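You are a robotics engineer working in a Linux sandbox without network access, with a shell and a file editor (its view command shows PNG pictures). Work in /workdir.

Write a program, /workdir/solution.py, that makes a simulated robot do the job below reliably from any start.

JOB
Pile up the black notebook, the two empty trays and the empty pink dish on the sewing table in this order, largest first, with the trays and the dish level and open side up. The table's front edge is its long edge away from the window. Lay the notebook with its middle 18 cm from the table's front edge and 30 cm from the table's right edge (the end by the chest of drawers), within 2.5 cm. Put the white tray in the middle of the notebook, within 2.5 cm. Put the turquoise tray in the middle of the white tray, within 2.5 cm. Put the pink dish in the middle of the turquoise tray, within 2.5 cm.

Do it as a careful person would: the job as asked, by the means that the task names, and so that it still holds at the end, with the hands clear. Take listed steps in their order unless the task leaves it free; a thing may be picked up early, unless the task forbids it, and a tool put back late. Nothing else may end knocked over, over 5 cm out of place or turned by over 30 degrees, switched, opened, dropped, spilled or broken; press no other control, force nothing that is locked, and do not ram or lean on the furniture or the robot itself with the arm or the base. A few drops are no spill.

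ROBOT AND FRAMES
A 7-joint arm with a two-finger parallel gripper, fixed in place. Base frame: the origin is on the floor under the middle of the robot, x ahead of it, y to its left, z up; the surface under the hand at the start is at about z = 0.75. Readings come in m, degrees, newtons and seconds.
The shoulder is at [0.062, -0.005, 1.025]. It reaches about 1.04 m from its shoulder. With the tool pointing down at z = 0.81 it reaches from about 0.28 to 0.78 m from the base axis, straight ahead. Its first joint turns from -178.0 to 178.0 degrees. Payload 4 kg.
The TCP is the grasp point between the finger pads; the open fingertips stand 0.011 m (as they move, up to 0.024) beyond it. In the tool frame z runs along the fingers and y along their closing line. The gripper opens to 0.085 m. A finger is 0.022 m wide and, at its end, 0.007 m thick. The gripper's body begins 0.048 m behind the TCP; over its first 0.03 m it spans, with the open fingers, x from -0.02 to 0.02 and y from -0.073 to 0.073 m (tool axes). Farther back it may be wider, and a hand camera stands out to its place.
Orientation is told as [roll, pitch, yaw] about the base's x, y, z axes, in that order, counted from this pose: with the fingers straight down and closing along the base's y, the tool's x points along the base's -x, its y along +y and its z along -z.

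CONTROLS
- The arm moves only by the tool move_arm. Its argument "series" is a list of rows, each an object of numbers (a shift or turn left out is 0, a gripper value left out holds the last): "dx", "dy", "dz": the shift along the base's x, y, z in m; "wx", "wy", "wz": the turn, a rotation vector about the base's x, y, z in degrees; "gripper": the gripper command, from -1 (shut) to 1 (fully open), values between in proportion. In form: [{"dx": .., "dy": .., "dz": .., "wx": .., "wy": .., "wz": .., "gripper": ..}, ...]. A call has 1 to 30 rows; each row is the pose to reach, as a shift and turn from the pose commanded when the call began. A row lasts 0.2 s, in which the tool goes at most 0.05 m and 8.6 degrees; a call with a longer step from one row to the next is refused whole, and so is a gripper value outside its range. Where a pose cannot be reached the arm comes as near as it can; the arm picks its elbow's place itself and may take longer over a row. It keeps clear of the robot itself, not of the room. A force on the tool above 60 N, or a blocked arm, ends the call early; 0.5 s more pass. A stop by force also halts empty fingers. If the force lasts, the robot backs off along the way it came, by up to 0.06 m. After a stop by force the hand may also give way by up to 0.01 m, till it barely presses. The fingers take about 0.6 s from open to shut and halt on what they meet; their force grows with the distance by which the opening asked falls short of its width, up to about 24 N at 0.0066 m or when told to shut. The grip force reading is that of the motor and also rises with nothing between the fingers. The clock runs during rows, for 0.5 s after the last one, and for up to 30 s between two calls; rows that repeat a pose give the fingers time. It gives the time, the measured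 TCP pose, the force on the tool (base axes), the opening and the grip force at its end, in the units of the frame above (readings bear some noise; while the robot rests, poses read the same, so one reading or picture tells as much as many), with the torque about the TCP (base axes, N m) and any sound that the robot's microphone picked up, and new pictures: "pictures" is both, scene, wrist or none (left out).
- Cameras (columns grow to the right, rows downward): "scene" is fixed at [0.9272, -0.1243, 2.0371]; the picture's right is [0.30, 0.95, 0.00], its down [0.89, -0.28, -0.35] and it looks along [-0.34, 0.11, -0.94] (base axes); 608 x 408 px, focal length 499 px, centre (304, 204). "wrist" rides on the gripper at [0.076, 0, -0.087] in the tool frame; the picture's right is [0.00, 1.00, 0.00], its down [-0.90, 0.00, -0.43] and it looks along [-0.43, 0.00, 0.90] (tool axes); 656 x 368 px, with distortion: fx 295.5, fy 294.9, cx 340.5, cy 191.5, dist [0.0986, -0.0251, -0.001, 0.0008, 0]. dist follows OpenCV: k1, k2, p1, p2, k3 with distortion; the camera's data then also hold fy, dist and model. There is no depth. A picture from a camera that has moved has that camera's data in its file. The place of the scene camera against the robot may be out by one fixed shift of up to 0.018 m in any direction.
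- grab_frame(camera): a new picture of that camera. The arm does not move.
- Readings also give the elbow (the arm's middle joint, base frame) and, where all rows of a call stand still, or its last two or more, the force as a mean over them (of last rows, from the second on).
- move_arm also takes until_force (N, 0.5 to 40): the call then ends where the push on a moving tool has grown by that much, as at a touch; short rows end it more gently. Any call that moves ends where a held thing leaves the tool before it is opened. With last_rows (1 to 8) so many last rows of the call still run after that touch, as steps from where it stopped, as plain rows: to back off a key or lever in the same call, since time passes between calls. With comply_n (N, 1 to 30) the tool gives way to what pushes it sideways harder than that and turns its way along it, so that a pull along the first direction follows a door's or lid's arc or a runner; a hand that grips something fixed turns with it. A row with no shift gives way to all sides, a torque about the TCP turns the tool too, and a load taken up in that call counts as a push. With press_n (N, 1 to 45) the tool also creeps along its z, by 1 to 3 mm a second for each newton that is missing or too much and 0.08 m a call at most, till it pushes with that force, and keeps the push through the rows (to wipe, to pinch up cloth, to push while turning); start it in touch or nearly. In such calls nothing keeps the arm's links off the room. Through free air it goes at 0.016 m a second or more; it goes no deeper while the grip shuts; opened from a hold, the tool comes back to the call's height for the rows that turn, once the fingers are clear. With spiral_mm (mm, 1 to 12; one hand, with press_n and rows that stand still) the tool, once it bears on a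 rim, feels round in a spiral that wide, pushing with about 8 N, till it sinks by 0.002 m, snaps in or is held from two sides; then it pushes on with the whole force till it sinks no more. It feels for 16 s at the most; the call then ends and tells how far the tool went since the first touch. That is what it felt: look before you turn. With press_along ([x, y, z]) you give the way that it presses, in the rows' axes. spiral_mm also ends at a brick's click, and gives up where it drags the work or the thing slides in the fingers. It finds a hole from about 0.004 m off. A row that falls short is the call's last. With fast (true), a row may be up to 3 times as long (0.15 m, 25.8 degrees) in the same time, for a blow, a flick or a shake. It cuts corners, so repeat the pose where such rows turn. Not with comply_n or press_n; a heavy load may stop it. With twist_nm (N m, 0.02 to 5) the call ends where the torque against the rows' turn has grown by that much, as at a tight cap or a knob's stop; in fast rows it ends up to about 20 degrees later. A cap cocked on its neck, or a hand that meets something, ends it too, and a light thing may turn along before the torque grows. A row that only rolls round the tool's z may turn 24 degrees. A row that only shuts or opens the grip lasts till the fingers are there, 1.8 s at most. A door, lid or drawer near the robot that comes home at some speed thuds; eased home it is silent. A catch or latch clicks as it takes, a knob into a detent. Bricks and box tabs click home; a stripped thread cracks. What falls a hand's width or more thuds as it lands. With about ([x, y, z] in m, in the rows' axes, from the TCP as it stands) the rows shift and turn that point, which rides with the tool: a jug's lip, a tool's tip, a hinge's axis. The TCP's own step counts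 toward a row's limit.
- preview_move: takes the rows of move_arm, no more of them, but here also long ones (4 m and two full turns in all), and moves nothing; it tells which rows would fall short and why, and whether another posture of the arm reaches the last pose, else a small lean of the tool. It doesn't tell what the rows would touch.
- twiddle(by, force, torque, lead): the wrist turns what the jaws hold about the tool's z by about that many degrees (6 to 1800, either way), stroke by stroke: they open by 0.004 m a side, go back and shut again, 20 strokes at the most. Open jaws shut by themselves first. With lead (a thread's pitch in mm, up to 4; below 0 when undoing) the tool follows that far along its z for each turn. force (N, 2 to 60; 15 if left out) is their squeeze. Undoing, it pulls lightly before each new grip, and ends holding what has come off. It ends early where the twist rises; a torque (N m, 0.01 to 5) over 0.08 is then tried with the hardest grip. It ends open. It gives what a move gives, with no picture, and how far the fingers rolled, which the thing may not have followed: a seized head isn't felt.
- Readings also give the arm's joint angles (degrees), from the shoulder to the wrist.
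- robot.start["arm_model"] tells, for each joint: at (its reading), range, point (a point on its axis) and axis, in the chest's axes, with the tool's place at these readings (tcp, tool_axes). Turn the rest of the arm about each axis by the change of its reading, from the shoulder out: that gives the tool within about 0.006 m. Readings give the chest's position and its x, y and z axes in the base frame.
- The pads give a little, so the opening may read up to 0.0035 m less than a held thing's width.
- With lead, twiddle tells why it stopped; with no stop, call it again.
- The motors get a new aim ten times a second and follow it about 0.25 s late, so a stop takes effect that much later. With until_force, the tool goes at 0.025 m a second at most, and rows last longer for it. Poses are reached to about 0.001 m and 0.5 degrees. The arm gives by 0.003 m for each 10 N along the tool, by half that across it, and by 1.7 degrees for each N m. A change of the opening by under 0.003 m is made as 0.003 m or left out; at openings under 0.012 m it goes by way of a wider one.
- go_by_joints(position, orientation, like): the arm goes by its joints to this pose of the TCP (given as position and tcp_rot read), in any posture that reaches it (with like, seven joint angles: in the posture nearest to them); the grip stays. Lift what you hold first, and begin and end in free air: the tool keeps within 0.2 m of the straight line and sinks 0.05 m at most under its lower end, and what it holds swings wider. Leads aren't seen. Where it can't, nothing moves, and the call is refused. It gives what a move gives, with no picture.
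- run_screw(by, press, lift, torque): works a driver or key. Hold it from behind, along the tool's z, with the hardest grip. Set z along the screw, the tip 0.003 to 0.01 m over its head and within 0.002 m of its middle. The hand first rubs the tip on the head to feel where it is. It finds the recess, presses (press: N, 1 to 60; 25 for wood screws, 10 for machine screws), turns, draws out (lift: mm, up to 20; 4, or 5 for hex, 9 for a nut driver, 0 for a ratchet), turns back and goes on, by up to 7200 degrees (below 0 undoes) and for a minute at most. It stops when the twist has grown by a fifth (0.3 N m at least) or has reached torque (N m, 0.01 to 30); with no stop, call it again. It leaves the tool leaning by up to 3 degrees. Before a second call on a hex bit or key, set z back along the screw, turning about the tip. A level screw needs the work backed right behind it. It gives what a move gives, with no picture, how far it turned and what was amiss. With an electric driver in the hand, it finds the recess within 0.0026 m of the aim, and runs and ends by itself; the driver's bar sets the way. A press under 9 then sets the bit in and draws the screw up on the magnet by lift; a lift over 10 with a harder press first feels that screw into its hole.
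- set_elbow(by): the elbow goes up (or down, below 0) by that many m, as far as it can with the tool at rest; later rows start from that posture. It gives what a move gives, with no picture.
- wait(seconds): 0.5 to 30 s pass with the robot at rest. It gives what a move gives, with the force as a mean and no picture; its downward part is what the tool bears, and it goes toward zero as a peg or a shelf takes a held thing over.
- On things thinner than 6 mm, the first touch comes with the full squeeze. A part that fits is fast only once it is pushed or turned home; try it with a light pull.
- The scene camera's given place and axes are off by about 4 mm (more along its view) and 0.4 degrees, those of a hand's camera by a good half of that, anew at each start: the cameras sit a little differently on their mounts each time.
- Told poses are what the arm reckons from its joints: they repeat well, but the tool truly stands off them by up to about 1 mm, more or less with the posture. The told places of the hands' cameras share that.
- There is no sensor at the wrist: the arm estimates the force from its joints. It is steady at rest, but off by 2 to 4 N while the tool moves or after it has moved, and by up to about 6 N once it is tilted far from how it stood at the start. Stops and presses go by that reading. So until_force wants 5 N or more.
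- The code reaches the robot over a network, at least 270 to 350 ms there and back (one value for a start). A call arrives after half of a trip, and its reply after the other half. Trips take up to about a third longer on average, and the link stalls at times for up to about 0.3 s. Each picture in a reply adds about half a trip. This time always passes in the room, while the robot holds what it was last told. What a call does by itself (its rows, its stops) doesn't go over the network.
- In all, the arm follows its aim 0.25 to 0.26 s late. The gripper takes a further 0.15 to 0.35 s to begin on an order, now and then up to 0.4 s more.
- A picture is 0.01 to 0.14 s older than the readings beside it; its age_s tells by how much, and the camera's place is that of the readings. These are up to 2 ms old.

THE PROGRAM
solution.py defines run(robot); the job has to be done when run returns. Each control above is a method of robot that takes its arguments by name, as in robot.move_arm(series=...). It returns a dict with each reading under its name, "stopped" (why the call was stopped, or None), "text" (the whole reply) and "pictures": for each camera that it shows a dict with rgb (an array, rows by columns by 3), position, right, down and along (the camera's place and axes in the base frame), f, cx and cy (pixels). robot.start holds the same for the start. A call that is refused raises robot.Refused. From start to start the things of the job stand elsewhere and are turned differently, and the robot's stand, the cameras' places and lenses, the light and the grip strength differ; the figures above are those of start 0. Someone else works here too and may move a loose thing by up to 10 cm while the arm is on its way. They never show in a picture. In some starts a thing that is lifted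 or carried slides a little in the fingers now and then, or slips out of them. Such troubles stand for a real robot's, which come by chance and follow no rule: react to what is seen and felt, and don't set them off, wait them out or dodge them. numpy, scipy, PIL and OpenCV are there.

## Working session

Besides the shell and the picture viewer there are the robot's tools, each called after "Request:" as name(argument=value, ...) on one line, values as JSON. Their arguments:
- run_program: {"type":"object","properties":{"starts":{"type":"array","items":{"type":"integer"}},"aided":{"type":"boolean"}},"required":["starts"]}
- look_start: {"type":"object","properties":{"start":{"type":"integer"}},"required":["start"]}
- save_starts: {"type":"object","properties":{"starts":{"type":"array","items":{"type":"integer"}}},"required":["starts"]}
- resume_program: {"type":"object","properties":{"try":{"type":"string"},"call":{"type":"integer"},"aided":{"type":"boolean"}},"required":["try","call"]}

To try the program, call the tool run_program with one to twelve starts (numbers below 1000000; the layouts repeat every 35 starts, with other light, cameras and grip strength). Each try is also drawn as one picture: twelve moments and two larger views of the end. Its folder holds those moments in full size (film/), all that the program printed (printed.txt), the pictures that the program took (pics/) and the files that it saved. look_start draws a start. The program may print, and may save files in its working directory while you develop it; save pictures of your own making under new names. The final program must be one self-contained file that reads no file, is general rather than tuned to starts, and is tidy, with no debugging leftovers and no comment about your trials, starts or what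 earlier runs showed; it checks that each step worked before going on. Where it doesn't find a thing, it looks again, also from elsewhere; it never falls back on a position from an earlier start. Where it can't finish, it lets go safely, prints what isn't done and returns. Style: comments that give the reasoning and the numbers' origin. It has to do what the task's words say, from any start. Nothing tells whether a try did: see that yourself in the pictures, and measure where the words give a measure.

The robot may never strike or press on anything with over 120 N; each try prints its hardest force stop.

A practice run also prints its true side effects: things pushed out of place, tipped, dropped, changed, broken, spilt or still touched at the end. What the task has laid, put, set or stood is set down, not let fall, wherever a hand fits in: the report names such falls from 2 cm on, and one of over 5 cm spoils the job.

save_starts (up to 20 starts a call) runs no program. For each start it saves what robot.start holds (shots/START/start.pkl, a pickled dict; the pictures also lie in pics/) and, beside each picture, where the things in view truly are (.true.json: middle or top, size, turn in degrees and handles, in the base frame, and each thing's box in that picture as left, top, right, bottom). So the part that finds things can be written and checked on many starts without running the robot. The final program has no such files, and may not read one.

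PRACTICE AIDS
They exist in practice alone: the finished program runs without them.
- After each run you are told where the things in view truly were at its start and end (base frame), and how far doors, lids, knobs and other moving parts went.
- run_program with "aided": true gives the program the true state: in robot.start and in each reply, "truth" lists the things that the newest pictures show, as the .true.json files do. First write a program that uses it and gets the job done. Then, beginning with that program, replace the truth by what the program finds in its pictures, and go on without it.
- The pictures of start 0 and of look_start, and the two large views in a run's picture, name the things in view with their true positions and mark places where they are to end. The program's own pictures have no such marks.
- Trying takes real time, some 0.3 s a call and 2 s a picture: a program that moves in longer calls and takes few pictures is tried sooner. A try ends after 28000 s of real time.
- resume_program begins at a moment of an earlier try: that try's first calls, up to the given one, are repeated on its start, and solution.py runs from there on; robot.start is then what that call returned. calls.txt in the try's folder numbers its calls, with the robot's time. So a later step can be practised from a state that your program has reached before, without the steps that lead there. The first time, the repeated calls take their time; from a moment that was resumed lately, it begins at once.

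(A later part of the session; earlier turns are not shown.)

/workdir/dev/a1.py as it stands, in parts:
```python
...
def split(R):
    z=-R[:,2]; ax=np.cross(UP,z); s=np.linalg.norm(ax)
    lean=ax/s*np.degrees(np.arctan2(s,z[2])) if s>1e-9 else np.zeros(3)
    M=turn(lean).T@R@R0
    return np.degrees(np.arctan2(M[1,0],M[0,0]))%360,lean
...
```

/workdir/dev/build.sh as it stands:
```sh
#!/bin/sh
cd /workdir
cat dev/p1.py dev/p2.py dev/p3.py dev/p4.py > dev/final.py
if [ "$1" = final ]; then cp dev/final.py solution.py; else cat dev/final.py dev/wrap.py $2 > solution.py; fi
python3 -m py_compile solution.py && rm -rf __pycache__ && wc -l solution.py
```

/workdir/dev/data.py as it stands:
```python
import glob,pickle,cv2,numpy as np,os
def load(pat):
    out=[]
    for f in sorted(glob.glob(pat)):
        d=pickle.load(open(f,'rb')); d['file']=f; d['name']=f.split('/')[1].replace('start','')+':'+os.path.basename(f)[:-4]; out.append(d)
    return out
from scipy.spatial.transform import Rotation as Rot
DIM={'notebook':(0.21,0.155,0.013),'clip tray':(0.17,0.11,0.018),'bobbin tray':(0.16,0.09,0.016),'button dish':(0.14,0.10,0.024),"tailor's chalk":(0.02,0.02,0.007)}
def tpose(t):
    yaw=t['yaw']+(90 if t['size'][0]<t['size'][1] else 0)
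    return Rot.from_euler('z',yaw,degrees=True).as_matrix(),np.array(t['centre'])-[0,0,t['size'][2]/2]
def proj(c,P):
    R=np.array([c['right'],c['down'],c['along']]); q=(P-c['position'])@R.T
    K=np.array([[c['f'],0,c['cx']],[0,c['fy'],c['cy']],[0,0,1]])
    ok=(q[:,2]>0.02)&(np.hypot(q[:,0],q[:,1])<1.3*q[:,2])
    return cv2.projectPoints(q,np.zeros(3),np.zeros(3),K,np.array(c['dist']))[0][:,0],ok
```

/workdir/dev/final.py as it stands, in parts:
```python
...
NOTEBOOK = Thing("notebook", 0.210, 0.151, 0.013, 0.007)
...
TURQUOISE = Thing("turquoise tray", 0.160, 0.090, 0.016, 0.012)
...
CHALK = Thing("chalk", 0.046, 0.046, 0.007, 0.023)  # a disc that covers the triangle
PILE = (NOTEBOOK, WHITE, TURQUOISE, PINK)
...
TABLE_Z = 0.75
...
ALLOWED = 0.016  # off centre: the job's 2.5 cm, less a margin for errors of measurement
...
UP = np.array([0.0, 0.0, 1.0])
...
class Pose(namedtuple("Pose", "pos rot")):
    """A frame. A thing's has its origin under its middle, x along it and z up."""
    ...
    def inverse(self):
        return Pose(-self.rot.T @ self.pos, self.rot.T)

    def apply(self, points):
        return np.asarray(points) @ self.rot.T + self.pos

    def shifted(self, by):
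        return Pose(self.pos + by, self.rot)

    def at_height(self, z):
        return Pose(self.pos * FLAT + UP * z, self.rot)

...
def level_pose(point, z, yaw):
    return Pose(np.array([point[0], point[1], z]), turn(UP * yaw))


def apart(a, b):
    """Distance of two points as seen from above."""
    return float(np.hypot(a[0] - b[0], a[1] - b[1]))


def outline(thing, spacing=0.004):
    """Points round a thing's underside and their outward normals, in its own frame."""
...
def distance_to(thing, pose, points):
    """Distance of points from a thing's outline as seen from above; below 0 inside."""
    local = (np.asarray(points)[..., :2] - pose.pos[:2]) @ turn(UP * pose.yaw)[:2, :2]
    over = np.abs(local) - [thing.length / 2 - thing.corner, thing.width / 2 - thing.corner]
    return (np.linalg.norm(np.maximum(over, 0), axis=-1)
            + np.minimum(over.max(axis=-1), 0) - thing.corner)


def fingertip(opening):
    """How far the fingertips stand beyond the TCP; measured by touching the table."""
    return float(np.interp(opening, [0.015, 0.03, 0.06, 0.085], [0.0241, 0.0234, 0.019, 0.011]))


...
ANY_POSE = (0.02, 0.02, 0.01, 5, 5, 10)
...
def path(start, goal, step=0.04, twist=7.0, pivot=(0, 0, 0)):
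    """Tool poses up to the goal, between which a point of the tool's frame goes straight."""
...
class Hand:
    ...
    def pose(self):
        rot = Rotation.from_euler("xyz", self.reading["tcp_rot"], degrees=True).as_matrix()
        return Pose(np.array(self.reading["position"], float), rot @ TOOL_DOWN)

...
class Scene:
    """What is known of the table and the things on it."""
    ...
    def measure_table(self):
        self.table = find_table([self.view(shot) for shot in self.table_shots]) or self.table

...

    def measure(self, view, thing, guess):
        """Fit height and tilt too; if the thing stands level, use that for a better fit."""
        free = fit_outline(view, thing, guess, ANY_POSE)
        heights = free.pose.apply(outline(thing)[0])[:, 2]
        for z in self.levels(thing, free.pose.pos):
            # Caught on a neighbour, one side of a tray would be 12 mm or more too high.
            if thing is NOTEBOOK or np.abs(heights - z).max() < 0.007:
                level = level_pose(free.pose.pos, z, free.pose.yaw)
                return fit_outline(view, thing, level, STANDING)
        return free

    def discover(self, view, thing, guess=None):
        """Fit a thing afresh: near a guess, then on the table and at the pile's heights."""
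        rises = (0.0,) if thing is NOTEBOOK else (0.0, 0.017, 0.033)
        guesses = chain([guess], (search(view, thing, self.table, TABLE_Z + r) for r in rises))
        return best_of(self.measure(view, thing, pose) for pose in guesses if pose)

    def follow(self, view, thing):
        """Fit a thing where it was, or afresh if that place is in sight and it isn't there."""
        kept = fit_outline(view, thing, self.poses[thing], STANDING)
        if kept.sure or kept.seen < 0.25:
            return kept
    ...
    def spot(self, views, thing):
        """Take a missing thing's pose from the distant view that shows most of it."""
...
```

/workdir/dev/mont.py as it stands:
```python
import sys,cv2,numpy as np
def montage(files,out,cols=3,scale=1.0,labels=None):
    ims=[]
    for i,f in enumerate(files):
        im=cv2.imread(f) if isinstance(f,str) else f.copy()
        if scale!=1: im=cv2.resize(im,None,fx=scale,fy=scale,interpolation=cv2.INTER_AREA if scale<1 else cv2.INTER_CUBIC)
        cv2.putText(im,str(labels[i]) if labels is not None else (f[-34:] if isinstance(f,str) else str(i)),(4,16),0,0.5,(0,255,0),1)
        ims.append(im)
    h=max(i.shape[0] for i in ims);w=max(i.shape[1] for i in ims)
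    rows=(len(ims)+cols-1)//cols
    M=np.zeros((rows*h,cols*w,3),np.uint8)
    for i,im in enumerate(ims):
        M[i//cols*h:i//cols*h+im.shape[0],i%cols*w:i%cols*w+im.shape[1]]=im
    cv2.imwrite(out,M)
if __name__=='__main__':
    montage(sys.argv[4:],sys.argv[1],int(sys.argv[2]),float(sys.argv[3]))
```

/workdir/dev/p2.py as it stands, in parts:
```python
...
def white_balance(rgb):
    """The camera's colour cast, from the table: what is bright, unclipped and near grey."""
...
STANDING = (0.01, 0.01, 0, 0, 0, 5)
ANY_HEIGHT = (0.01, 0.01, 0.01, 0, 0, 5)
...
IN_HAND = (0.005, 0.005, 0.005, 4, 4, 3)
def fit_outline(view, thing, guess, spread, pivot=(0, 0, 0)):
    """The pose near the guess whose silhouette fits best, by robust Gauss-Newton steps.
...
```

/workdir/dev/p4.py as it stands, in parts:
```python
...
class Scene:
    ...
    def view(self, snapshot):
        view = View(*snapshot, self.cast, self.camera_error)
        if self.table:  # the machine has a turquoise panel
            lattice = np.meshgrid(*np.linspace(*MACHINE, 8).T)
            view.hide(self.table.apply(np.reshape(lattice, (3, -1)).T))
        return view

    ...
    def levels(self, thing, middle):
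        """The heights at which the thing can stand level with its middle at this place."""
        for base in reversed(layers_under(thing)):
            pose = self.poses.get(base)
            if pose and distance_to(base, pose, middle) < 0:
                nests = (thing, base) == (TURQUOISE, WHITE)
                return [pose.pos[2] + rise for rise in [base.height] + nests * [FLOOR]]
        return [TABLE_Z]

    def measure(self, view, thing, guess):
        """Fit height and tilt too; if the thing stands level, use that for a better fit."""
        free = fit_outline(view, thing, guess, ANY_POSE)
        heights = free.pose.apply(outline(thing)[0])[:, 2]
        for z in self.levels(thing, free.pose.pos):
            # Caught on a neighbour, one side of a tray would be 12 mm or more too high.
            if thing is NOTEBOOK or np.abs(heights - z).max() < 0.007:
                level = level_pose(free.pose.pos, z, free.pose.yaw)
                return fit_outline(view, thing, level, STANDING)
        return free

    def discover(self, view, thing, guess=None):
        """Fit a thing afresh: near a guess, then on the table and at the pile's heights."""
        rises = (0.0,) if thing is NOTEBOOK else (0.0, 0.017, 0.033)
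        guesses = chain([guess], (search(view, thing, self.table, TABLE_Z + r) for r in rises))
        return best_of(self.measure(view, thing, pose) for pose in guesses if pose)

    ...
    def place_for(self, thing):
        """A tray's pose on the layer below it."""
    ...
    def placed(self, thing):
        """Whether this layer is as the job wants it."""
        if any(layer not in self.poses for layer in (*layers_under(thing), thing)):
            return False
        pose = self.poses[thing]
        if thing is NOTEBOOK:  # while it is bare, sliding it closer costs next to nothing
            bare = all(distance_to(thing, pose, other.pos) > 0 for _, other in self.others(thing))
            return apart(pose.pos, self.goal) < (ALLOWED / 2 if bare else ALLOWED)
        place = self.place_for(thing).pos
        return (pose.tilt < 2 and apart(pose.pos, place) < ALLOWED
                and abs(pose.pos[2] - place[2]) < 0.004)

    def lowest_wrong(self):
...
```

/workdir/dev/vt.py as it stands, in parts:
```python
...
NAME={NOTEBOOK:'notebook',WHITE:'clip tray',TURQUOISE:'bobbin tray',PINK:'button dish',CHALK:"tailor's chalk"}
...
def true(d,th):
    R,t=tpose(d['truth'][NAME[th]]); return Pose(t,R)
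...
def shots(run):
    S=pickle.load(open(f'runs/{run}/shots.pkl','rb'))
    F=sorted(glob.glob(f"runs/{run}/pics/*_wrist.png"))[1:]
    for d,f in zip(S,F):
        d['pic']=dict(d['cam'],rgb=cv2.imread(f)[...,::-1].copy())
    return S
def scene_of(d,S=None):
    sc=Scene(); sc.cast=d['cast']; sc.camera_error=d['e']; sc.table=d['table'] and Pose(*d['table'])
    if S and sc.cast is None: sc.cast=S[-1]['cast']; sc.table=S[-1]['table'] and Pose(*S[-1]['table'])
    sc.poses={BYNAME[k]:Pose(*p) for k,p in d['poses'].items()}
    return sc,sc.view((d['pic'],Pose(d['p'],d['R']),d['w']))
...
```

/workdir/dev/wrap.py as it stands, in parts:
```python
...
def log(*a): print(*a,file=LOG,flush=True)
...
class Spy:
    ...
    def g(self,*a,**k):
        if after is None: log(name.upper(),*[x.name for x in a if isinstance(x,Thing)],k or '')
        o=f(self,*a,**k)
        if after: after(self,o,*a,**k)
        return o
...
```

View /workdir/dev/m1.png

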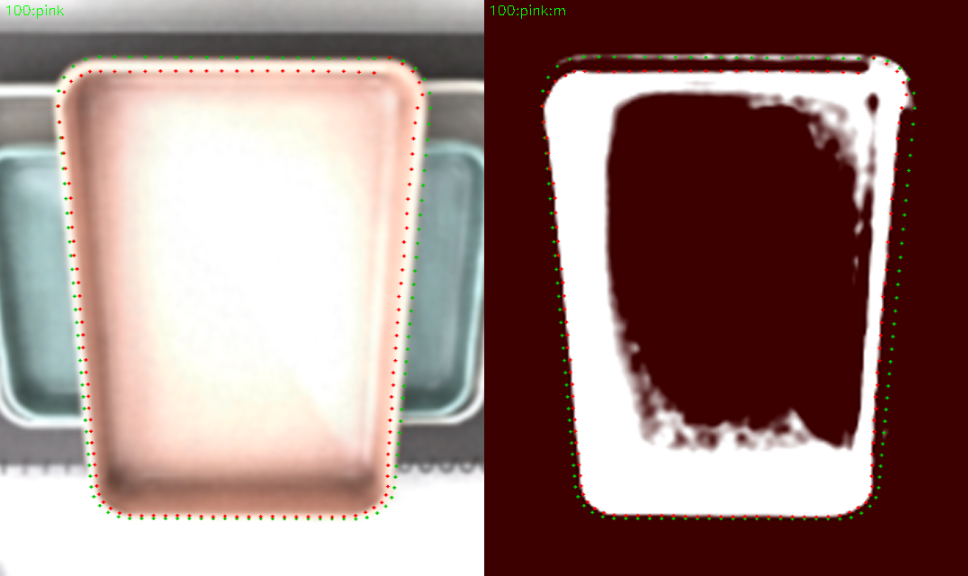

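```bash
cd /workdir && python3 - <<'EOF'
def sub(path, old, new):
    s = open(path).read()
    assert s.count(old) == 1, (path, old, s.count(old))
    open(path, "w").write(s.replace(old, new))
P = "dev/p4.py"
sub(P, '''                return fit_outline(view, thing, level, STANDING)
        return free
''', '''                return fit_outline(view, thing, level, STANDING)
        # Where glare takes its rim, a tray seems up to 6 % smaller, so lower than it can stand.
        sight = free.pose.pos - view.origin
        share = (z - view.origin[2]) / sight[2]
        if 0.93 < share < 1:
            return free._replace(pose=level_pose(view.origin + share * sight, z, free.pose.yaw))
        return free
''')
sub(P, '''        place = self.place_for(thing).pos
        return (pose.tilt < 2 and apart(pose.pos, place) < ALLOWED
                and abs(pose.pos[2] - place[2]) < 0.004)
''', '''        # Turned by over 45 degrees, the dish could dip into the tray under it.
        error = self.place_for(thing).inverse() @ pose
        return (error.tilt < 2 and abs(error.rot[0, 0]) > 0.7
                and apart(error.pos, (0, 0)) < ALLOWED and abs(error.pos[2]) < 0.004)
''')
sub(P, '''        """The heights at which the thing can stand level with its middle at this place."""
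''', '''        """The heights, falling, at which the thing can stand level with its middle here."""
''')
sub(P, '''        heights = free.pose.apply(outline(thing)[0])[:, 2]
        for z in self.levels(thing, free.pose.pos):
''', '''        heights = free.pose.apply(outline(thing)[0])[:, 2]
        levels = self.levels(thing, free.pose.pos)
        for z in levels:
''')
sub(P, '''        sight = free.pose.pos - view.origin
        share = (z - view.origin[2]) / sight[2]
''', '''        sight, z = free.pose.pos - view.origin, min(levels)
        share = (z - view.origin[2]) / sight[2]
''')
sub(P, '''        """The heights, falling, at which the thing can stand level with its middle here."""
''', '''        """The heights at which the thing can stand level with its middle at this place."""
''')
EOF
python3 dev/bench.py new | grep -v notebook
```

```text
  0 white tra  top n 56 notgood   0  off-level   0  m<.8   0  xy med 1.1 max 2.3
  0 white tra  low n 59 notgood   0  off-level   0  m<.8   0  xy med 1.2 max 2.4
  0 turquoise  top n 61 notgood   0  off-level   0  m<.8   0  xy med 1.1 max 2.2
  0 turquoise  low n 31 notgood   0  off-level   0  m<.8   0  xy med 1.2 max 1.9
  0 pink dish  top n 61 notgood   0  off-level   0  m<.8   0  xy med 1.1 max 2.0
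245 white tra  top n 56 notgood   0  off-level   0  m<.8   0  xy med 1.3 max 2.2
245 white tra  low n 59 notgood   0  off-level   0  m<.8   0  xy med 1.2 max 2.6
245 turquoise  top n 61 notgood   0  off-level   0  m<.8   0  xy med 1.1 max 2.3
245 turquoise  low n 31 notgood   0  off-level   0  m<.8   0  xy med 1.2 max 1.9
245 pink dish  top n 61 notgood   0  off-level   0  m<.8   0  xy med 1.2 max 2.3
265 white tra  top n 56 notgood   0  off-level   0  m<.8   3  xy med 1.2 max 2.1
265 white tra  low n 59 notgood   0  off-level   0  m<.8   0  xy med 1.1 max 2.6
265 turquoise  top n 61 notgood   0  off-level   0  m<.8   0  xy med 1.1 max 2.7
265 turquoise  low n 31 notgood   0  off-level   0  m<.8   0  xy med 1.2 max 1.9
265 pink dish  top n 61 notgood   0  off-level   0  m<.8   0  xy med 1.4 max 2.8
285 white tra  top n 56 notgood   0  off-level   0  m<.8  10  xy med 1.2 max 2.6
285 white tra  low n 59 notgood   0  off-level   0  m<.8   0  xy med 1.1 max 2.6
285 turquoise  top n 61 notgood   0  off-level   1  m<.8   1  xy med 1.2 max 3.9
285 turquoise  low n 31 notgood   0  off-level   0  m<.8   0  xy med 1.3 max 2.1
285 pink dish  top n 61 notgood   0  off-level   0  m<.8   1  xy med 1.7 max 3.4
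```

```bash
cd /workdir && python3 - <<'EOF'
P = "dev/p4.py"
s = open(P).read()
a = s.index("    def measure(self, view, thing, guess):"); b = s.index("    def discover(")
s = s[:a] + '''    def measure(self, view, thing, guess):
        """Fit height and tilt too; if the thing stands level, use that for a better fit."""
        free = fit_outline(view, thing, guess, ANY_POSE)
        middle, yaw = free.pose.pos, free.pose.yaw
        heights = free.pose.apply(outline(thing)[0])[:, 2]
        levels = self.levels(thing, middle)
        for z in levels:
            # Caught on a neighbour, one side of a tray would be 12 mm or more too high.
            if thing is NOTEBOOK or np.abs(heights - z).max() < 0.007:
                return fit_outline(view, thing, level_pose(middle, z, yaw), STANDING)
        # Where glare takes its rim, a tray seems up to 7 % smaller, so lower than it can
        # stand. It then belongs further up on the same line of sight.
        share = (view.origin[2] - min(levels)) / (view.origin[2] - middle[2])
        if 0.93 < share < 1:
            fit = fit_outline(view, thing, level_pose(middle, middle[2], yaw), STANDING)
            if fit.good:
                lift = (1 - share) * (view.origin - fit.pose.pos)
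                return fit._replace(pose=fit.pose.shifted(lift))
        return free

''' + s[b:]
open(P, "w").write(s)
EOF
python3 dev/bench.py new | grep -v notebook | grep -v "notgood   0  off-level   0  m<.8   0"; dev/build.sh dev; awk 'length > 100' dev/final.py
```

```text
245 pink dish  top n 61 notgood   0  off-level   0  m<.8   1  xy med 1.2 max 2.1
265 white tra  top n 56 notgood   0  off-level   0  m<.8   3  xy med 1.2 max 2.1
265 turquoise  top n 61 notgood   0  off-level   0  m<.8   1  xy med 1.1 max 2.7
265 pink dish  top n 61 notgood   0  off-level   0  m<.8   3  xy med 1.3 max 3.3
285 white tra  top n 56 notgood   0  off-level   1  m<.8  10  xy med 1.2 max 3.0
285 turquoise  top n 61 notgood   0  off-level   1  m<.8   2  xy med 1.2 max 5.0
285 pink dish  top n 61 notgood   0  off-level   0  m<.8   6  xy med 1.5 max 3.7
1291 solution.py
```

```bash
cd /workdir && cat > dev/bench2.py <<'EOF'
# survey, calibration and held fits of logged runs at other exposures
import os; os.environ['OMP_NUM_THREADS']='1'; os.environ['OPENBLAS_NUM_THREADS']='1'
exec(open('dev/vt.py').read())
cv2.setNumThreads(1)
from multiprocessing import Pool
def job(a):
    run,level=a
    S=shots(run)
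    p80=np.median([np.percentile(d['pic']['rgb'].mean(2),80) for d in S[3:23:2]])
    gain=1 if not level or p80>250 else level/p80
    for d in S: d['pic']['rgb']=np.clip(d['pic']['rgb']*gain,0,255).round().astype('u1')
    snap=lambda d:(d['pic'],Pose(d['p'],d['R']),d['w'])
    sc=Scene(); sc.cast=white_balance(np.vstack([d['pic']['rgb'] for d in S[:3]]))
    sc.table_shots=[snap(d) for d in S[:3]]; sc.measure_table(); bad=[]
    if sc.table is None: return run,level,['no table'],np.zeros(3),[]
    goal=np.array(S[-1]['truth']["tailor's chalk"]['centre'][:2])+[-0.121,-0.14]
    if apart(goal,sc.goal)>0.01: bad.append('goal %.0f'%(1000*apart(goal,sc.goal)))
    views=[sc.view(s) for s in sc.table_shots]
    for t in PILE+(CHALK,):
        sc.spot(views,t)
        if t not in sc.poses: bad.append('no '+t.name)
        elif NAME[t] in S[2]['truth'] and apart(sc.poses[t].pos,S[2]['truth'][NAME[t]]['centre'])>0.02: bad.append('wrong '+t.name)
    rows,values=[],[]
    for d in S[3:5]:
        v=sc.view(snap(d)); f=fit_outline(v,TURQUOISE,true(d,TURQUOISE).shifted(np.array([.003,.003,0])).at_height(TABLE_Z),ANY_HEIGHT)
        rows.append(np.hstack([v.tool.rot,-np.eye(3)[:,:2]])); values.append(UP*TABLE_Z-f.pose.pos)
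    e=np.linalg.lstsq(np.vstack(rows),np.hstack(values),rcond=None)[0][:3]-S[-1]['e']
    H=[]
    for d in S[5::2]:
        if not 0.001<d['w']<0.004: continue
        c=[t for t in PILE[1:] if NAME[t] in d['truth'] and abs(distance_to(t,true(d,t),d['p']))<0.012]
        if not c: continue
        t=max(c,key=lambda t:true(d,t).pos[2]); d['cast']=sc.cast; s2,v=scene_of(d,S); p=s2.poses[t]
        pads=(v.tool.inverse()@p).inverse().apply([0,0,fingertip(0)-0.005])
        if apart(p.pos,true(d,t).pos)>0.01: continue
        f=fit_outline(v,t,p,IN_HAND,pads); H.append((t.name,f.good,f.sure,apart(f.pose.pos,true(d,t).pos)*1000,(f.pose.apply([0,0,t.height/2])[2]-d['truth'][NAME[t]]['centre'][2])*1000))
    return run,level,bad,e*1000,H
runs=[r[5:] for r in sorted(glob.glob('runs/0*_start*')) if r[5:8] in ('011','012','018','020','023') and os.path.exists(r+'/shots.pkl')]
L=(0,140,250,275)
with Pool() as P: R=P.map(job,[(r,l) for r in runs for l in L],1)
for l in L:
    r=[x for x in R if x[1]==l]; print(l,[(x[0],x[2]) for x in r if x[2]],'cal diff max',np.abs([x[3] for x in r]).max(0))
    for t in PILE[1:]:
        h=[y for x in r for y in x[4] if y[0]==t.name]; g=np.array([y[3:] for y in h if y[1]])
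        print('   ',t.name,len(h),'notgood',sum(not y[1] for y in h),'notsure',sum(not y[2] for y in h),'xy med %.1f max %.1f z min %.1f max %.1f'%(np.median(g[:,0]),g[:,0].max(),g[:,1].min(),g[:,1].max()))
EOF
time python3 dev/bench2.py
```

```text
0 [] cal diff max [0. 0. 0.]
    white tray 80 notgood 4 notsure 6 xy med 1.5 max 3.6 z min -1.9 max 11.6
    turquoise tray 88 notgood 0 notsure 0 xy med 1.4 max 3.2 z min -1.6 max 5.8
    pink dish 79 notgood 0 notsure 0 xy med 1.3 max 3.5 z min -1.8 max 2.8
140 [] cal diff max [0. 0. 0.]
    white tray 80 notgood 4 notsure 6 xy med 1.6 max 6.7 z min -2.0 max 11.6
    turquoise tray 88 notgood 0 notsure 0 xy med 1.4 max 3.2 z min -1.6 max 5.8
    pink dish 79 notgood 0 notsure 0 xy med 1.3 max 3.5 z min -1.8 max 2.7
250 [] cal diff max [0.8 0.6 0.8]
    white tray 80 notgood 8 notsure 11 xy med 1.5 max 3.9 z min -1.8 max 11.5
    turquoise tray 88 notgood 2 notsure 2 xy med 1.4 max 4.4 z min -2.2 max 5.8
    pink dish 79 notgood 0 notsure 4 xy med 1.4 max 4.6 z min -2.2 max 2.8
275 [('011_start29', ['no chalk']), ('011_start6', ['no chalk']), ('012_start4', ['no chalk']), ('018_start201', ['no chalk']), ('018_start310', ['no chalk'])] cal diff max [2.1 2.  3.8]
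    white tray 80 notgood 9 notsure 15 xy med 1.7 max 4.3 z min -1.3 max 11.6
    turquoise tray 88 notgood 2 notsure 4 xy med 1.7 max 4.8 z min -3.1 max 5.9
    pink dish 79 notgood 1 notsure 11 xy med 1.9 max 4.8 z min -4.3 max 2.5
real	4m32.091s
user	8m51.404s
sys	0m4.840s
```

Request:
run_program(starts=[2037,1009,2035,2030], aided=true)

```text
start 2037: the program ran to its end; ended at 178 s after 104 calls; force stops 0; side effects: none; picture: runs/024_start2037/film.png
truly, at the start (base frame, m): notebook middle [0.475, 0.386, 0.756], turned -90.0 degrees; front of the sewing table top [0.405, 0.6, 0.75], turned -90.0 degrees; clip tray middle [0.669, 0.15, 0.759], turned -90.0 degrees; bobbin tray middle [0.656, -0.161, 0.758], turned -90.0 degrees; clip tray top [0.669, 0.15, 0.753], turned -90.0 degrees; button dish middle [0.452, -0.141, 0.762], turned -90.0 degrees; handwheel middle [0.75, 0.257, 0.984], turned to 0.0 degrees (shut 0.0, open 360.0); tailor's chalk middle [0.581, 0.18, 0.753], turned -90.0 degrees; stitch dial middle [0.683, 0.339, 0.984], turned to 0.0 degrees (shut 0.0, open 120.0); bobbin winder switch middle [0.731, 0.319, 1.047], slid to 0.0 (shut 0.0, open 0.007); stitch length dial middle [0.665, 0.339, 0.9], turned to 60.0 degrees (shut 0.0, open 120.0); bobbin winder spindle middle [0.742, 0.318, 1.05], turned to 0.0 degrees (shut 0.0, open 360.0); power switch middle [0.7, 0.266, 0.796], turned to 24.0 degrees (shut 0.0, open 24.0); spool of thread middle [0.768, 0.388, 1.066], turned -90.0 degrees; sewing machine middle [0.707, 0.487, 0.92], turned -90.0 degrees
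truly, at the end (base frame, m): notebook middle [0.464, 0.04, 0.756], turned -90.0 degrees; front of the sewing table top [0.405, 0.6, 0.75], turned -90.0 degrees; clip tray middle [0.467, 0.031, 0.772], turned 0.0 degrees; bobbin tray middle [0.468, 0.038, 0.775], turned 0.0 degrees; clip tray top [0.467, 0.031, 0.766], turned 0.0 degrees; button dish middle [0.467, 0.04, 0.795], turned 179.0 degrees; tailor's chalk middle [0.581, 0.18, 0.753], turned -90.0 degrees; handwheel middle [0.75, 0.257, 0.984], turned to 0.0 degrees (shut 0.0, open 360.0); power switch middle [0.7, 0.266, 0.796], turned to 24.0 degrees (shut 0.0, open 24.0); stitch length dial middle [0.665, 0.339, 0.9], turned to 60.0 degrees (shut 0.0, open 120.0); stitch dial middle [0.683, 0.339, 0.984], turned to 0.0 degrees (shut 0.0, open 120.0); bobbin winder switch middle [0.731, 0.319, 1.047], slid to 0.0 (shut 0.0, open 0.007); bobbin winder spindle middle [0.742, 0.318, 1.05], turned to 0.0 degrees (shut 0.0, open 360.0)
truly, parts that move: handwheel turns from 0 (shut) to 360 (open) degrees: 0 at the start, 0 to 0 on the way, 0 at the end; stitch dial turns from 0 (shut) to 120 (open) degrees: 0 at the start, 0 to 0 on the way, 0 at the end; bobbin winder switch slides from 0 (shut) to 7 (open) mm: 0 at the start, 0 to 0 on the way, 0 at the end; stitch length dial turns from 0 (shut) to 120 (open) degrees: 60 at the start, 60 to 60 on the way, 60 at the end; bobbin winder spindle turns from 0 (shut) to 360 (open) degrees: 0 at the start, 0 to 0 on the way, 0 at the end; power switch turns from 0 (shut) to 24 (open) degrees: 24 at the start, 24 to 24 on the way, 24 at the end; speed slider slides from 0 (shut) to 42 (open) mm: 0 at the start, 0 to 0 on the way, 0 at the end; accessory drawer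 slides from 0 (shut) to 56 (open) mm: 0 at the start, 0 to 0 on the way, 0 at the end
The pile is done.

start 1009: the program ran to its end; ended at 159 s after 99 calls; force stops 0; side effects: none; picture: runs/024_start1009/film.png
truly, at the start (base frame, m): notebook middle [0.423, 0.392, 0.756], turned -90.0 degrees; clip tray middle [0.812, -0.012, 0.759], turned -90.0 degrees; bobbin tray middle [0.694, -0.041, 0.758], turned -90.0 degrees; clip tray top [0.812, -0.012, 0.753], turned -90.0 degrees; button dish middle [0.448, -0.132, 0.762], turned -90.0 degrees
truly, at the end (base frame, m): notebook middle [0.465, 0.043, 0.756], turned -90.0 degrees; clip tray middle [0.465, 0.034, 0.772], turned 180.0 degrees; bobbin tray middle [0.465, 0.041, 0.775], turned 0.0 degrees; clip tray top [0.465, 0.034, 0.766], turned 180.0 degrees; button dish middle [0.465, 0.042, 0.795], turned 180.0 degrees; tailor's chalk middle [0.581, 0.18, 0.753], turned -90.0 degrees; handwheel middle [0.75, 0.257, 0.984], turned to 0.0 degrees (shut 0.0, open 360.0); stitch length dial middle [0.665, 0.339, 0.9], turned to 60.0 degrees (shut 0.0, open 120.0); stitch dial middle [0.683, 0.339, 0.984], turned to 0.0 degrees (shut 0.0, open 120.0); bobbin winder switch middle [0.731, 0.319, 1.047], slid to 0.0 (shut 0.0, open 0.007); bobbin winder spindle middle [0.742, 0.318, 1.05], turned to 0.0 degrees (shut 0.0, open 360.0)
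truly, parts that move: stitch dial turns from 0 (shut) to 120 (open) degrees: 0 at the start, 0 to 0 on the way, 0 at the end; bobbin winder switch slides from 0 (shut) to 7 (open) mm: 0 at the start, 0 to 0 on the way, 0 at the end; bobbin winder spindle turns from 0 (shut) to 360 (open) degrees: 0 at the start, 0 to 0 on the way, 0 at the end; handwheel turns from 0 (shut) to 360 (open) degrees: 0 at the start, 0 to 0 on the way, 0 at the end; stitch length dial turns from 0 (shut) to 120 (open) degrees: 60 at the start, 60 to 60 on the way, 60 at the end; speed slider slides from 0 (shut) to 42 (open) mm: 0 at the start, 0 to 0 on the way, 0 at the end; power switch turns from 0 (shut) to 24 (open) degrees: 24 at the start, 24 to 24 on the way, 24 at the end; accessory drawer slides from 0 (shut) to 56 (open) mm: 0 at the start, 0 to 0 on the way, 0 at the end
The pile is done.

start 2035: the program ran to its end; ended at 158 s after 98 calls; force stops 0; side effects: none; picture: runs/024_start2035/film.png
truly, at the start (base frame, m): notebook middle [0.405, 0.169, 0.756], turned -90.0 degrees; front of the sewing table top [0.405, 0.55, 0.75], turned -90.0 degrees; clip tray middle [0.684, 0.049, 0.759], turned -90.0 degrees; bobbin tray middle [0.711, -0.229, 0.758], turned -90.0 degrees; clip tray top [0.684, 0.049, 0.753], turned -90.0 degrees; button dish middle [0.509, -0.207, 0.762], turned -90.0 degrees; stitch length dial middle [0.665, 0.289, 0.9], turned to 60.0 degrees (shut 0.0, open 120.0); handwheel middle [0.75, 0.207, 0.984], turned to 0.0 degrees (shut 0.0, open 360.0); tailor's chalk middle [0.581, 0.13, 0.753], turned -90.0 degrees; power switch middle [0.7, 0.216, 0.796], turned to 24.0 degrees (shut 0.0, open 24.0); sewing machine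 middle [0.707, 0.437, 0.92], turned -90.0 degrees
truly, at the end (base frame, m): notebook middle [0.465, -0.011, 0.756], turned -90.0 degrees; clip tray middle [0.465, -0.02, 0.772], turned 0.0 degrees; bobbin tray middle [0.466, -0.014, 0.775], turned 1.0 degrees; clip tray top [0.465, -0.02, 0.766], turned 0.0 degrees; button dish middle [0.464, -0.013, 0.795], turned -180.0 degrees; tailor's chalk middle [0.581, 0.13, 0.753], turned -90.0 degrees; handwheel middle [0.75, 0.207, 0.984], turned to 0.0 degrees (shut 0.0, open 360.0); stitch length dial middle [0.665, 0.289, 0.9], turned to 60.0 degrees (shut 0.0, open 120.0); power switch middle [0.7, 0.216, 0.796], turned to 24.0 degrees (shut 0.0, open 24.0)
truly, parts that move: stitch length dial turns from 0 (shut) to 120 (open) degrees: 60 at the start, 60 to 60 on the way, 60 at the end; handwheel turns from 0 (shut) to 360 (open) degrees: 0 at the start, 0 to 0 on the way, 0 at the end; power switch turns from 0 (shut) to 24 (open) degrees: 24 at the start, 24 to 24 on the way, 24 at the end; stitch dial turns from 0 (shut) to 120 (open) degrees: 0 at the start, 0 to 0 on the way, 0 at the end; accessory drawer slides from 0 (shut) to 56 (open) mm: 0 at the start, 0 to 0 on the way, 0 at the end
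The pile is done.

start 2030: the program ran to its end; ended at 191 s after 122 calls; force stops 0; side effects: none; picture: runs/024_start2030/film.png
truly, at the start (base frame, m): notebook middle [0.406, 0.187, 0.756], turned -90.0 degrees; clip tray middle [0.806, -0.074, 0.759], turned -90.0 degrees; bobbin tray middle [0.561, -0.219, 0.758], turned -90.0 degrees; clip tray top [0.806, -0.074, 0.753], turned -90.0 degrees; button dish middle [0.427, -0.216, 0.762], turned -90.0 degrees; tailor's chalk middle [0.581, 0.13, 0.753], turned -90.0 degrees; handwheel middle [0.75, 0.207, 0.984], turned to 0.0 degrees (shut 0.0, open 360.0); stitch length dial middle [0.665, 0.289, 0.9], turned to 60.0 degrees (shut 0.0, open 120.0); power switch middle [0.7, 0.216, 0.796], turned to 24.0 degrees (shut 0.0, open 24.0); sewing machine middle [0.707, 0.437, 0.92], turned -90.0 degrees
truly, at the end (base frame, m): notebook middle [0.464, -0.01, 0.756], turned -90.0 degrees; clip tray middle [0.464, -0.006, 0.772], turned 0.0 degrees; bobbin tray middle [0.465, -0.011, 0.775], turned 0.0 degrees; clip tray top [0.464, -0.006, 0.766], turned 0.0 degrees; button dish middle [0.464, -0.011, 0.795], turned -180.0 degrees; tailor's chalk middle [0.581, 0.13, 0.753], turned -90.0 degrees; handwheel middle [0.75, 0.207, 0.984], turned to 0.0 degrees (shut 0.0, open 360.0); stitch length dial middle [0.665, 0.289, 0.9], turned to 60.0 degrees (shut 0.0, open 120.0); power switch middle [0.7, 0.216, 0.796], turned to 24.0 degrees (shut 0.0, open 24.0)
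truly, parts that move: handwheel turns from 0 (shut) to 360 (open) degrees: 0 at the start, 0 to 0 on the way, 0 at the end; stitch length dial turns from 0 (shut) to 120 (open) degrees: 60 at the start, 60 to 60 on the way, 60 at the end; power switch turns from 0 (shut) to 24 (open) degrees: 24 at the start, 24 to 24 on the way, 24 at the end; stitch dial turns from 0 (shut) to 120 (open) degrees: 0 at the start, 0 to 0 on the way, 0 at the end
The turquoise tray slipped out of the fingers.
The turquoise tray slipped out of the fingers.
The pile is done.
```

```bash
cd /workdir && python3 dev/dg.py 024 | cut -c1-150 | head -50
```

```text
024_start1009 N W T P | [2.7 -0.2 -0.7]
     79  no [465.9 35.5 750.0] y1.5 t0.0 ERR[0.9 -7.5 0.5] y1.5 t0 s0.49 m0.97
024_start2030 N W Ltu Ptu Dtu LOST Ltu [bobb 47] Ltu Ptu Dtu LOST Ltu [bobb 9] T P | [-1.9 0.5 1.3] 
     108  *no [463.5 -17.9 750.0] y2.7 t0.0 ERR[-0.5 -7.9 0.5] y2.7 t0 s0.32 m0.77
024_start2035 N W T P | [-3.2 1.8 3.6] 
     80  no [464.7 -20.1 750.0] y0.3 t0.0 ERR[-0.3 -9.1 0.5] y0.3 t0 s0.24 m0.91
     84  no [464.4 -20.1 750.0] y0.3 t0.0 ERR[-0.6 -9.1 0.5] y0.3 t0 s0.26 m0.91
024_start2037 N W T [clip 8] Lpi Ppi [butt 87] P | [-1.1 1.2 -1.9]
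     31   grasp [0.0 53.5 29.6] yaw 90 [0.0 -0.0 0.0] 0.02 room 4.8
```

Request:
save_starts(starts=[5000,5001,5002,5003,5004,5005,5006,5007,5008,5009,5010,5011,5012,5013,5014,5015,5016,5017,5018,5019])

```text
shots/5000: start.pkl, pics/000_scene.true.json, pics/000_wrist.true.json
shots/5001: start.pkl, pics/000_scene.true.json, pics/000_wrist.true.json
shots/5002: start.pkl, pics/000_scene.true.json, pics/000_wrist.true.json
shots/5003: start.pkl, pics/000_scene.true.json, pics/000_wrist.true.json
shots/5004: start.pkl, pics/000_scene.true.json, pics/000_wrist.true.json
shots/5005: start.pkl, pics/000_scene.true.json, pics/000_wrist.true.json
shots/5006: start.pkl, pics/000_scene.true.json, pics/000_wrist.true.json
shots/5007: start.pkl, pics/000_scene.true.json, pics/000_wrist.true.json
shots/5008: start.pkl, pics/000_scene.true.json, pics/000_wrist.true.json
shots/5009: start.pkl, pics/000_scene.true.json, pics/000_wrist.true.json
shots/5010: start.pkl, pics/000_scene.true.json, pics/000_wrist.true.json
shots/5011: start.pkl, pics/000_scene.true.json, pics/000_wrist.true.json
shots/5012: start.pkl, pics/000_scene.true.json, pics/000_wrist.true.json
shots/5013: start.pkl, pics/000_scene.true.json, pics/000_wrist.true.json
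shots/5014: start.pkl, pics/000_scene.true.json, pics/000_wrist.true.json
shots/5015: start.pkl, pics/000_scene.true.json, pics/000_wrist.true.json
shots/5016: start.pkl, pics/000_scene.true.json, pics/000_wrist.true.json
shots/5017: start.pkl, pics/000_scene.true.json, pics/000_wrist.true.json
shots/5018: start.pkl, pics/000_scene.true.json, pics/000_wrist.true.json
shots/5019: start.pkl, pics/000_scene.true.json, pics/000_wrist.true.json
```

Request:
save_starts(starts=[5020,5021,5022,5023,5024,5025,5026,5027,5028,5029,5030,5031,5032,5033,5034,5035,5036,5037,5038,5039])

```text
shots/5020: start.pkl, pics/000_scene.true.json, pics/000_wrist.true.json
shots/5021: start.pkl, pics/000_scene.true.json, pics/000_wrist.true.json
shots/5022: start.pkl, pics/000_scene.true.json, pics/000_wrist.true.json
shots/5023: start.pkl, pics/000_scene.true.json, pics/000_wrist.true.json
shots/5024: start.pkl, pics/000_scene.true.json, pics/000_wrist.true.json
shots/5025: start.pkl, pics/000_scene.true.json, pics/000_wrist.true.json
shots/5026: start.pkl, pics/000_scene.true.json, pics/000_wrist.true.json
shots/5027: start.pkl, pics/000_scene.true.json, pics/000_wrist.true.json
shots/5028: start.pkl, pics/000_scene.true.json, pics/000_wrist.true.json
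shots/5029: start.pkl, pics/000_scene.true.json, pics/000_wrist.true.json
shots/5030: start.pkl, pics/000_scene.true.json, pics/000_wrist.true.json
shots/5031: start.pkl, pics/000_scene.true.json, pics/000_wrist.true.json
shots/5032: start.pkl, pics/000_scene.true.json, pics/000_wrist.true.json
shots/5033: start.pkl, pics/000_scene.true.json, pics/000_wrist.true.json
shots/5034: start.pkl, pics/000_scene.true.json, pics/000_wrist.true.json
shots/5035: start.pkl, pics/000_scene.true.json, pics/000_wrist.true.json
shots/5036: start.pkl, pics/000_scene.true.json, pics/000_wrist.true.json
shots/5037: start.pkl, pics/000_scene.true.json, pics/000_wrist.true.json
shots/5038: start.pkl, pics/000_scene.true.json, pics/000_wrist.true.json
shots/5039: start.pkl, pics/000_scene.true.json, pics/000_wrist.true.json
```

Request:
save_starts(starts=[5040,5041,5042,5043,5044,5045,5046,5047,5048,5049,5050,5051,5052,5053,5054,5055,5056,5057,5058,5059])

```text
shots/5040: start.pkl, pics/000_scene.true.json, pics/000_wrist.true.json
shots/5041: start.pkl, pics/000_scene.true.json, pics/000_wrist.true.json
shots/5042: start.pkl, pics/000_scene.true.json, pics/000_wrist.true.json
shots/5043: start.pkl, pics/000_scene.true.json, pics/000_wrist.true.json
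shots/5044: start.pkl, pics/000_scene.true.json, pics/000_wrist.true.json
shots/5045: start.pkl, pics/000_scene.true.json, pics/000_wrist.true.json
shots/5046: start.pkl, pics/000_scene.true.json, pics/000_wrist.true.json
shots/5047: start.pkl, pics/000_scene.true.json, pics/000_wrist.true.json
shots/5048: start.pkl, pics/000_scene.true.json, pics/000_wrist.true.json
shots/5049: start.pkl, pics/000_scene.true.json, pics/000_wrist.true.json
shots/5050: start.pkl, pics/000_scene.true.json, pics/000_wrist.true.json
shots/5051: start.pkl, pics/000_scene.true.json, pics/000_wrist.true.json
shots/5052: start.pkl, pics/000_scene.true.json, pics/000_wrist.true.json
shots/5053: start.pkl, pics/000_scene.true.json, pics/000_wrist.true.json
shots/5054: start.pkl, pics/000_scene.true.json, pics/000_wrist.true.json
shots/5055: start.pkl, pics/000_scene.true.json, pics/000_wrist.true.json
shots/5056: start.pkl, pics/000_scene.true.json, pics/000_wrist.true.json
shots/5057: start.pkl, pics/000_scene.true.json, pics/000_wrist.true.json
shots/5058: start.pkl, pics/000_scene.true.json, pics/000_wrist.true.json
shots/5059: start.pkl, pics/000_scene.true.json, pics/000_wrist.true.json
```

Request:
save_starts(starts=[5060,5061,5062,5063,5064,5065,5066,5067,5068,5069,5070,5071,5072,5073,5074,5075,5076,5077,5078,5079])

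```text
shots/5060: start.pkl, pics/000_scene.true.json, pics/000_wrist.true.json
shots/5061: start.pkl, pics/000_scene.true.json, pics/000_wrist.true.json
shots/5062: start.pkl, pics/000_scene.true.json, pics/000_wrist.true.json
shots/5063: start.pkl, pics/000_scene.true.json, pics/000_wrist.true.json
shots/5064: start.pkl, pics/000_scene.true.json, pics/000_wrist.true.json
shots/5065: start.pkl, pics/000_scene.true.json, pics/000_wrist.true.json
shots/5066: start.pkl, pics/000_scene.true.json, pics/000_wrist.true.json
shots/5067: start.pkl, pics/000_scene.true.json, pics/000_wrist.true.json
shots/5068: start.pkl, pics/000_scene.true.json, pics/000_wrist.true.json
shots/5069: start.pkl, pics/000_scene.true.json, pics/000_wrist.true.json
shots/5070: start.pkl, pics/000_scene.true.json, pics/000_wrist.true.json
shots/5071: start.pkl, pics/000_scene.true.json, pics/000_wrist.true.json
shots/5072: start.pkl, pics/000_scene.true.json, pics/000_wrist.true.json
shots/5073: start.pkl, pics/000_scene.true.json, pics/000_wrist.true.json
shots/5074: start.pkl, pics/000_scene.true.json, pics/000_wrist.true.json
shots/5075: start.pkl, pics/000_scene.true.json, pics/000_wrist.true.json
shots/5076: start.pkl, pics/000_scene.true.json, pics/000_wrist.true.json
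shots/5077: start.pkl, pics/000_scene.true.json, pics/000_wrist.true.json
shots/5078: start.pkl, pics/000_scene.true.json, pics/000_wrist.true.json
shots/5079: start.pkl, pics/000_scene.true.json, pics/000_wrist.true.json
```

Request:
save_starts(starts=[5080,5081,5082,5083,5084,5085,5086,5087,5088,5089,5090,5091,5092,5093,5094,5095,5096,5097,5098,5099])

```text
shots/5080: start.pkl, pics/000_scene.true.json, pics/000_wrist.true.json
shots/5081: start.pkl, pics/000_scene.true.json, pics/000_wrist.true.json
shots/5082: start.pkl, pics/000_scene.true.json, pics/000_wrist.true.json
shots/5083: start.pkl, pics/000_scene.true.json, pics/000_wrist.true.json
shots/5084: start.pkl, pics/000_scene.true.json, pics/000_wrist.true.json
shots/5085: start.pkl, pics/000_scene.true.json, pics/000_wrist.true.json
shots/5086: start.pkl, pics/000_scene.true.json, pics/000_wrist.true.json
shots/5087: start.pkl, pics/000_scene.true.json, pics/000_wrist.true.json
shots/5088: start.pkl, pics/000_scene.true.json, pics/000_wrist.true.json
shots/5089: start.pkl, pics/000_scene.true.json, pics/000_wrist.true.json
shots/5090: start.pkl, pics/000_scene.true.json, pics/000_wrist.true.json
shots/5091: start.pkl, pics/000_scene.true.json, pics/000_wrist.true.json
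shots/5092: start.pkl, pics/000_scene.true.json, pics/000_wrist.true.json
shots/5093: start.pkl, pics/000_scene.true.json, pics/000_wrist.true.json
shots/5094: start.pkl, pics/000_scene.true.json, pics/000_wrist.true.json
shots/5095: start.pkl, pics/000_scene.true.json, pics/000_wrist.true.json
shots/5096: start.pkl, pics/000_scene.true.json, pics/000_wrist.true.json
shots/5097: start.pkl, pics/000_scene.true.json, pics/000_wrist.true.json
shots/5098: start.pkl, pics/000_scene.true.json, pics/000_wrist.true.json
shots/5099: start.pkl, pics/000_scene.true.json, pics/000_wrist.true.json
```

Request:
save_starts(starts=[5100,5101,5102,5103,5104,5105,5106,5107,5108,5109,5110,5111,5112,5113,5114,5115,5116,5117,5118,5119])

```text
shots/5100: start.pkl, pics/000_scene.true.json, pics/000_wrist.true.json
shots/5101: start.pkl, pics/000_scene.true.json, pics/000_wrist.true.json
shots/5102: start.pkl, pics/000_scene.true.json, pics/000_wrist.true.json
shots/5103: start.pkl, pics/000_scene.true.json, pics/000_wrist.true.json
shots/5104: start.pkl, pics/000_scene.true.json, pics/000_wrist.true.json
shots/5105: start.pkl, pics/000_scene.true.json, pics/000_wrist.true.json
shots/5106: start.pkl, pics/000_scene.true.json, pics/000_wrist.true.json
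shots/5107: start.pkl, pics/000_scene.true.json, pics/000_wrist.true.json
shots/5108: start.pkl, pics/000_scene.true.json, pics/000_wrist.true.json
shots/5109: start.pkl, pics/000_scene.true.json, pics/000_wrist.true.json
shots/5110: start.pkl, pics/000_scene.true.json, pics/000_wrist.true.json
shots/5111: start.pkl, pics/000_scene.true.json, pics/000_wrist.true.json
shots/5112: start.pkl, pics/000_scene.true.json, pics/000_wrist.true.json
shots/5113: start.pkl, pics/000_scene.true.json, pics/000_wrist.true.json
shots/5114: start.pkl, pics/000_scene.true.json, pics/000_wrist.true.json
shots/5115: start.pkl, pics/000_scene.true.json, pics/000_wrist.true.json
shots/5116: start.pkl, pics/000_scene.true.json, pics/000_wrist.true.json
shots/5117: start.pkl, pics/000_scene.true.json, pics/000_wrist.true.json
shots/5118: start.pkl, pics/000_scene.true.json, pics/000_wrist.true.json
shots/5119: start.pkl, pics/000_scene.true.json, pics/000_wrist.true.json
```

Request:
save_starts(starts=[5120,5121,5122,5123,5124,5125,5126,5127,5128,5129,5130,5131,5132,5133,5134,5135,5136,5137,5138,5139])

```text
shots/5120: start.pkl, pics/000_scene.true.json, pics/000_wrist.true.json
shots/5121: start.pkl, pics/000_scene.true.json, pics/000_wrist.true.json
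shots/5122: start.pkl, pics/000_scene.true.json, pics/000_wrist.true.json
shots/5123: start.pkl, pics/000_scene.true.json, pics/000_wrist.true.json
shots/5124: start.pkl, pics/000_scene.true.json, pics/000_wrist.true.json
shots/5125: start.pkl, pics/000_scene.true.json, pics/000_wrist.true.json
shots/5126: start.pkl, pics/000_scene.true.json, pics/000_wrist.true.json
shots/5127: start.pkl, pics/000_scene.true.json, pics/000_wrist.true.json
shots/5128: start.pkl, pics/000_scene.true.json, pics/000_wrist.true.json
shots/5129: start.pkl, pics/000_scene.true.json, pics/000_wrist.true.json
shots/5130: start.pkl, pics/000_scene.true.json, pics/000_wrist.true.json
shots/5131: start.pkl, pics/000_scene.true.json, pics/000_wrist.true.json
shots/5132: start.pkl, pics/000_scene.true.json, pics/000_wrist.true.json
shots/5133: start.pkl, pics/000_scene.true.json, pics/000_wrist.true.json
shots/5134: start.pkl, pics/000_scene.true.json, pics/000_wrist.true.json
shots/5135: start.pkl, pics/000_scene.true.json, pics/000_wrist.true.json
shots/5136: start.pkl, pics/000_scene.true.json, pics/000_wrist.true.json
shots/5137: start.pkl, pics/000_scene.true.json, pics/000_wrist.true.json
shots/5138: start.pkl, pics/000_scene.true.json, pics/000_wrist.true.json
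shots/5139: start.pkl, pics/000_scene.true.json, pics/000_wrist.true.json
```

```bash
cd /workdir && cat > dev/ext.py <<'EOF'
import glob,cv2,numpy as np,os
# compare each start's wrist picture with the others of its layout
D={}
for f in glob.glob('shots/*/pics/000_wrist.png')+glob.glob('runs/0*_start*/pics/000_wrist.png'):
    n=f.split('/')[1].split('start')[-1]
    if f.startswith('runs') and len(glob.glob(os.path.dirname(f)+'/*'))<100: continue
    im=cv2.imread(f)[...,::-1].astype('f4')
    if im.shape[:2]!=(368,656): continue
    g=im.mean(2); ok=im.max(2)<245
    hp=g-cv2.GaussianBlur(g,(0,0),1.0); flat=(cv2.blur(np.abs(g-cv2.GaussianBlur(g,(0,0),4)),(9,9))<6)&ok
    gr=lambda s:np.percentile(np.hypot(*np.gradient(cv2.GaussianBlur(g,(0,0),s))),99.5)
    c=np.log(im[ok].mean(0))
    D[int(n)]=[np.log(g.mean()),c[0]-c[2],c[1]-(c[0]+c[2])/2,np.log(np.median(np.abs(hp[flat]))/g.mean()),np.log(gr(0.5)/gr(2.5))]
N=np.array(sorted(D)); X=np.array([D[n] for n in N])
for l in range(35): X[N%35==l]-=np.median(X[N%35==l],0)
print(len(N))
for k,name in enumerate(['bright','red-blue','green','grain','sharp']):
    o=np.argsort(X[:,k]); print(name,' '.join('%d:%.2f'%(N[i],X[i,k]) for i in o[:5]),'...',' '.join('%d:%.2f'%(N[i],X[i,k]) for i in o[-6:]))
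EOF
python3 dev/ext.py
```

```text
188
bright 5057:-0.47 5130:-0.33 5020:-0.33 5004:-0.32 28:-0.29 ... 35:0.25 5016:0.26 5120:0.28 5013:0.28 5131:0.29 5073:0.30
red-blue 30:-0.30 5055:-0.24 5124:-0.23 5090:-0.19 5056:-0.14 ... 1004:0.14 5023:0.16 5033:0.17 5104:0.18 5057:0.18 25:0.22
green 5124:-0.03 5104:-0.03 5125:-0.03 5036:-0.03 5137:-0.02 ... 5090:0.03 5080:0.03 1005:0.03 35:0.03 30:0.03 1:0.03
grain 5129:-1.02 5017:-0.94 5044:-0.93 5072:-0.92 5087:-0.81 ... 5096:0.69 5014:0.70 5026:0.76 5033:0.79 5083:0.93 5067:1.04
sharp 15:-0.44 5066:-0.36 5020:-0.34 5057:-0.34 5130:-0.29 ... 5096:0.29 3:0.29 20:0.30 5120:0.34 5073:0.35 5069:0.45
```

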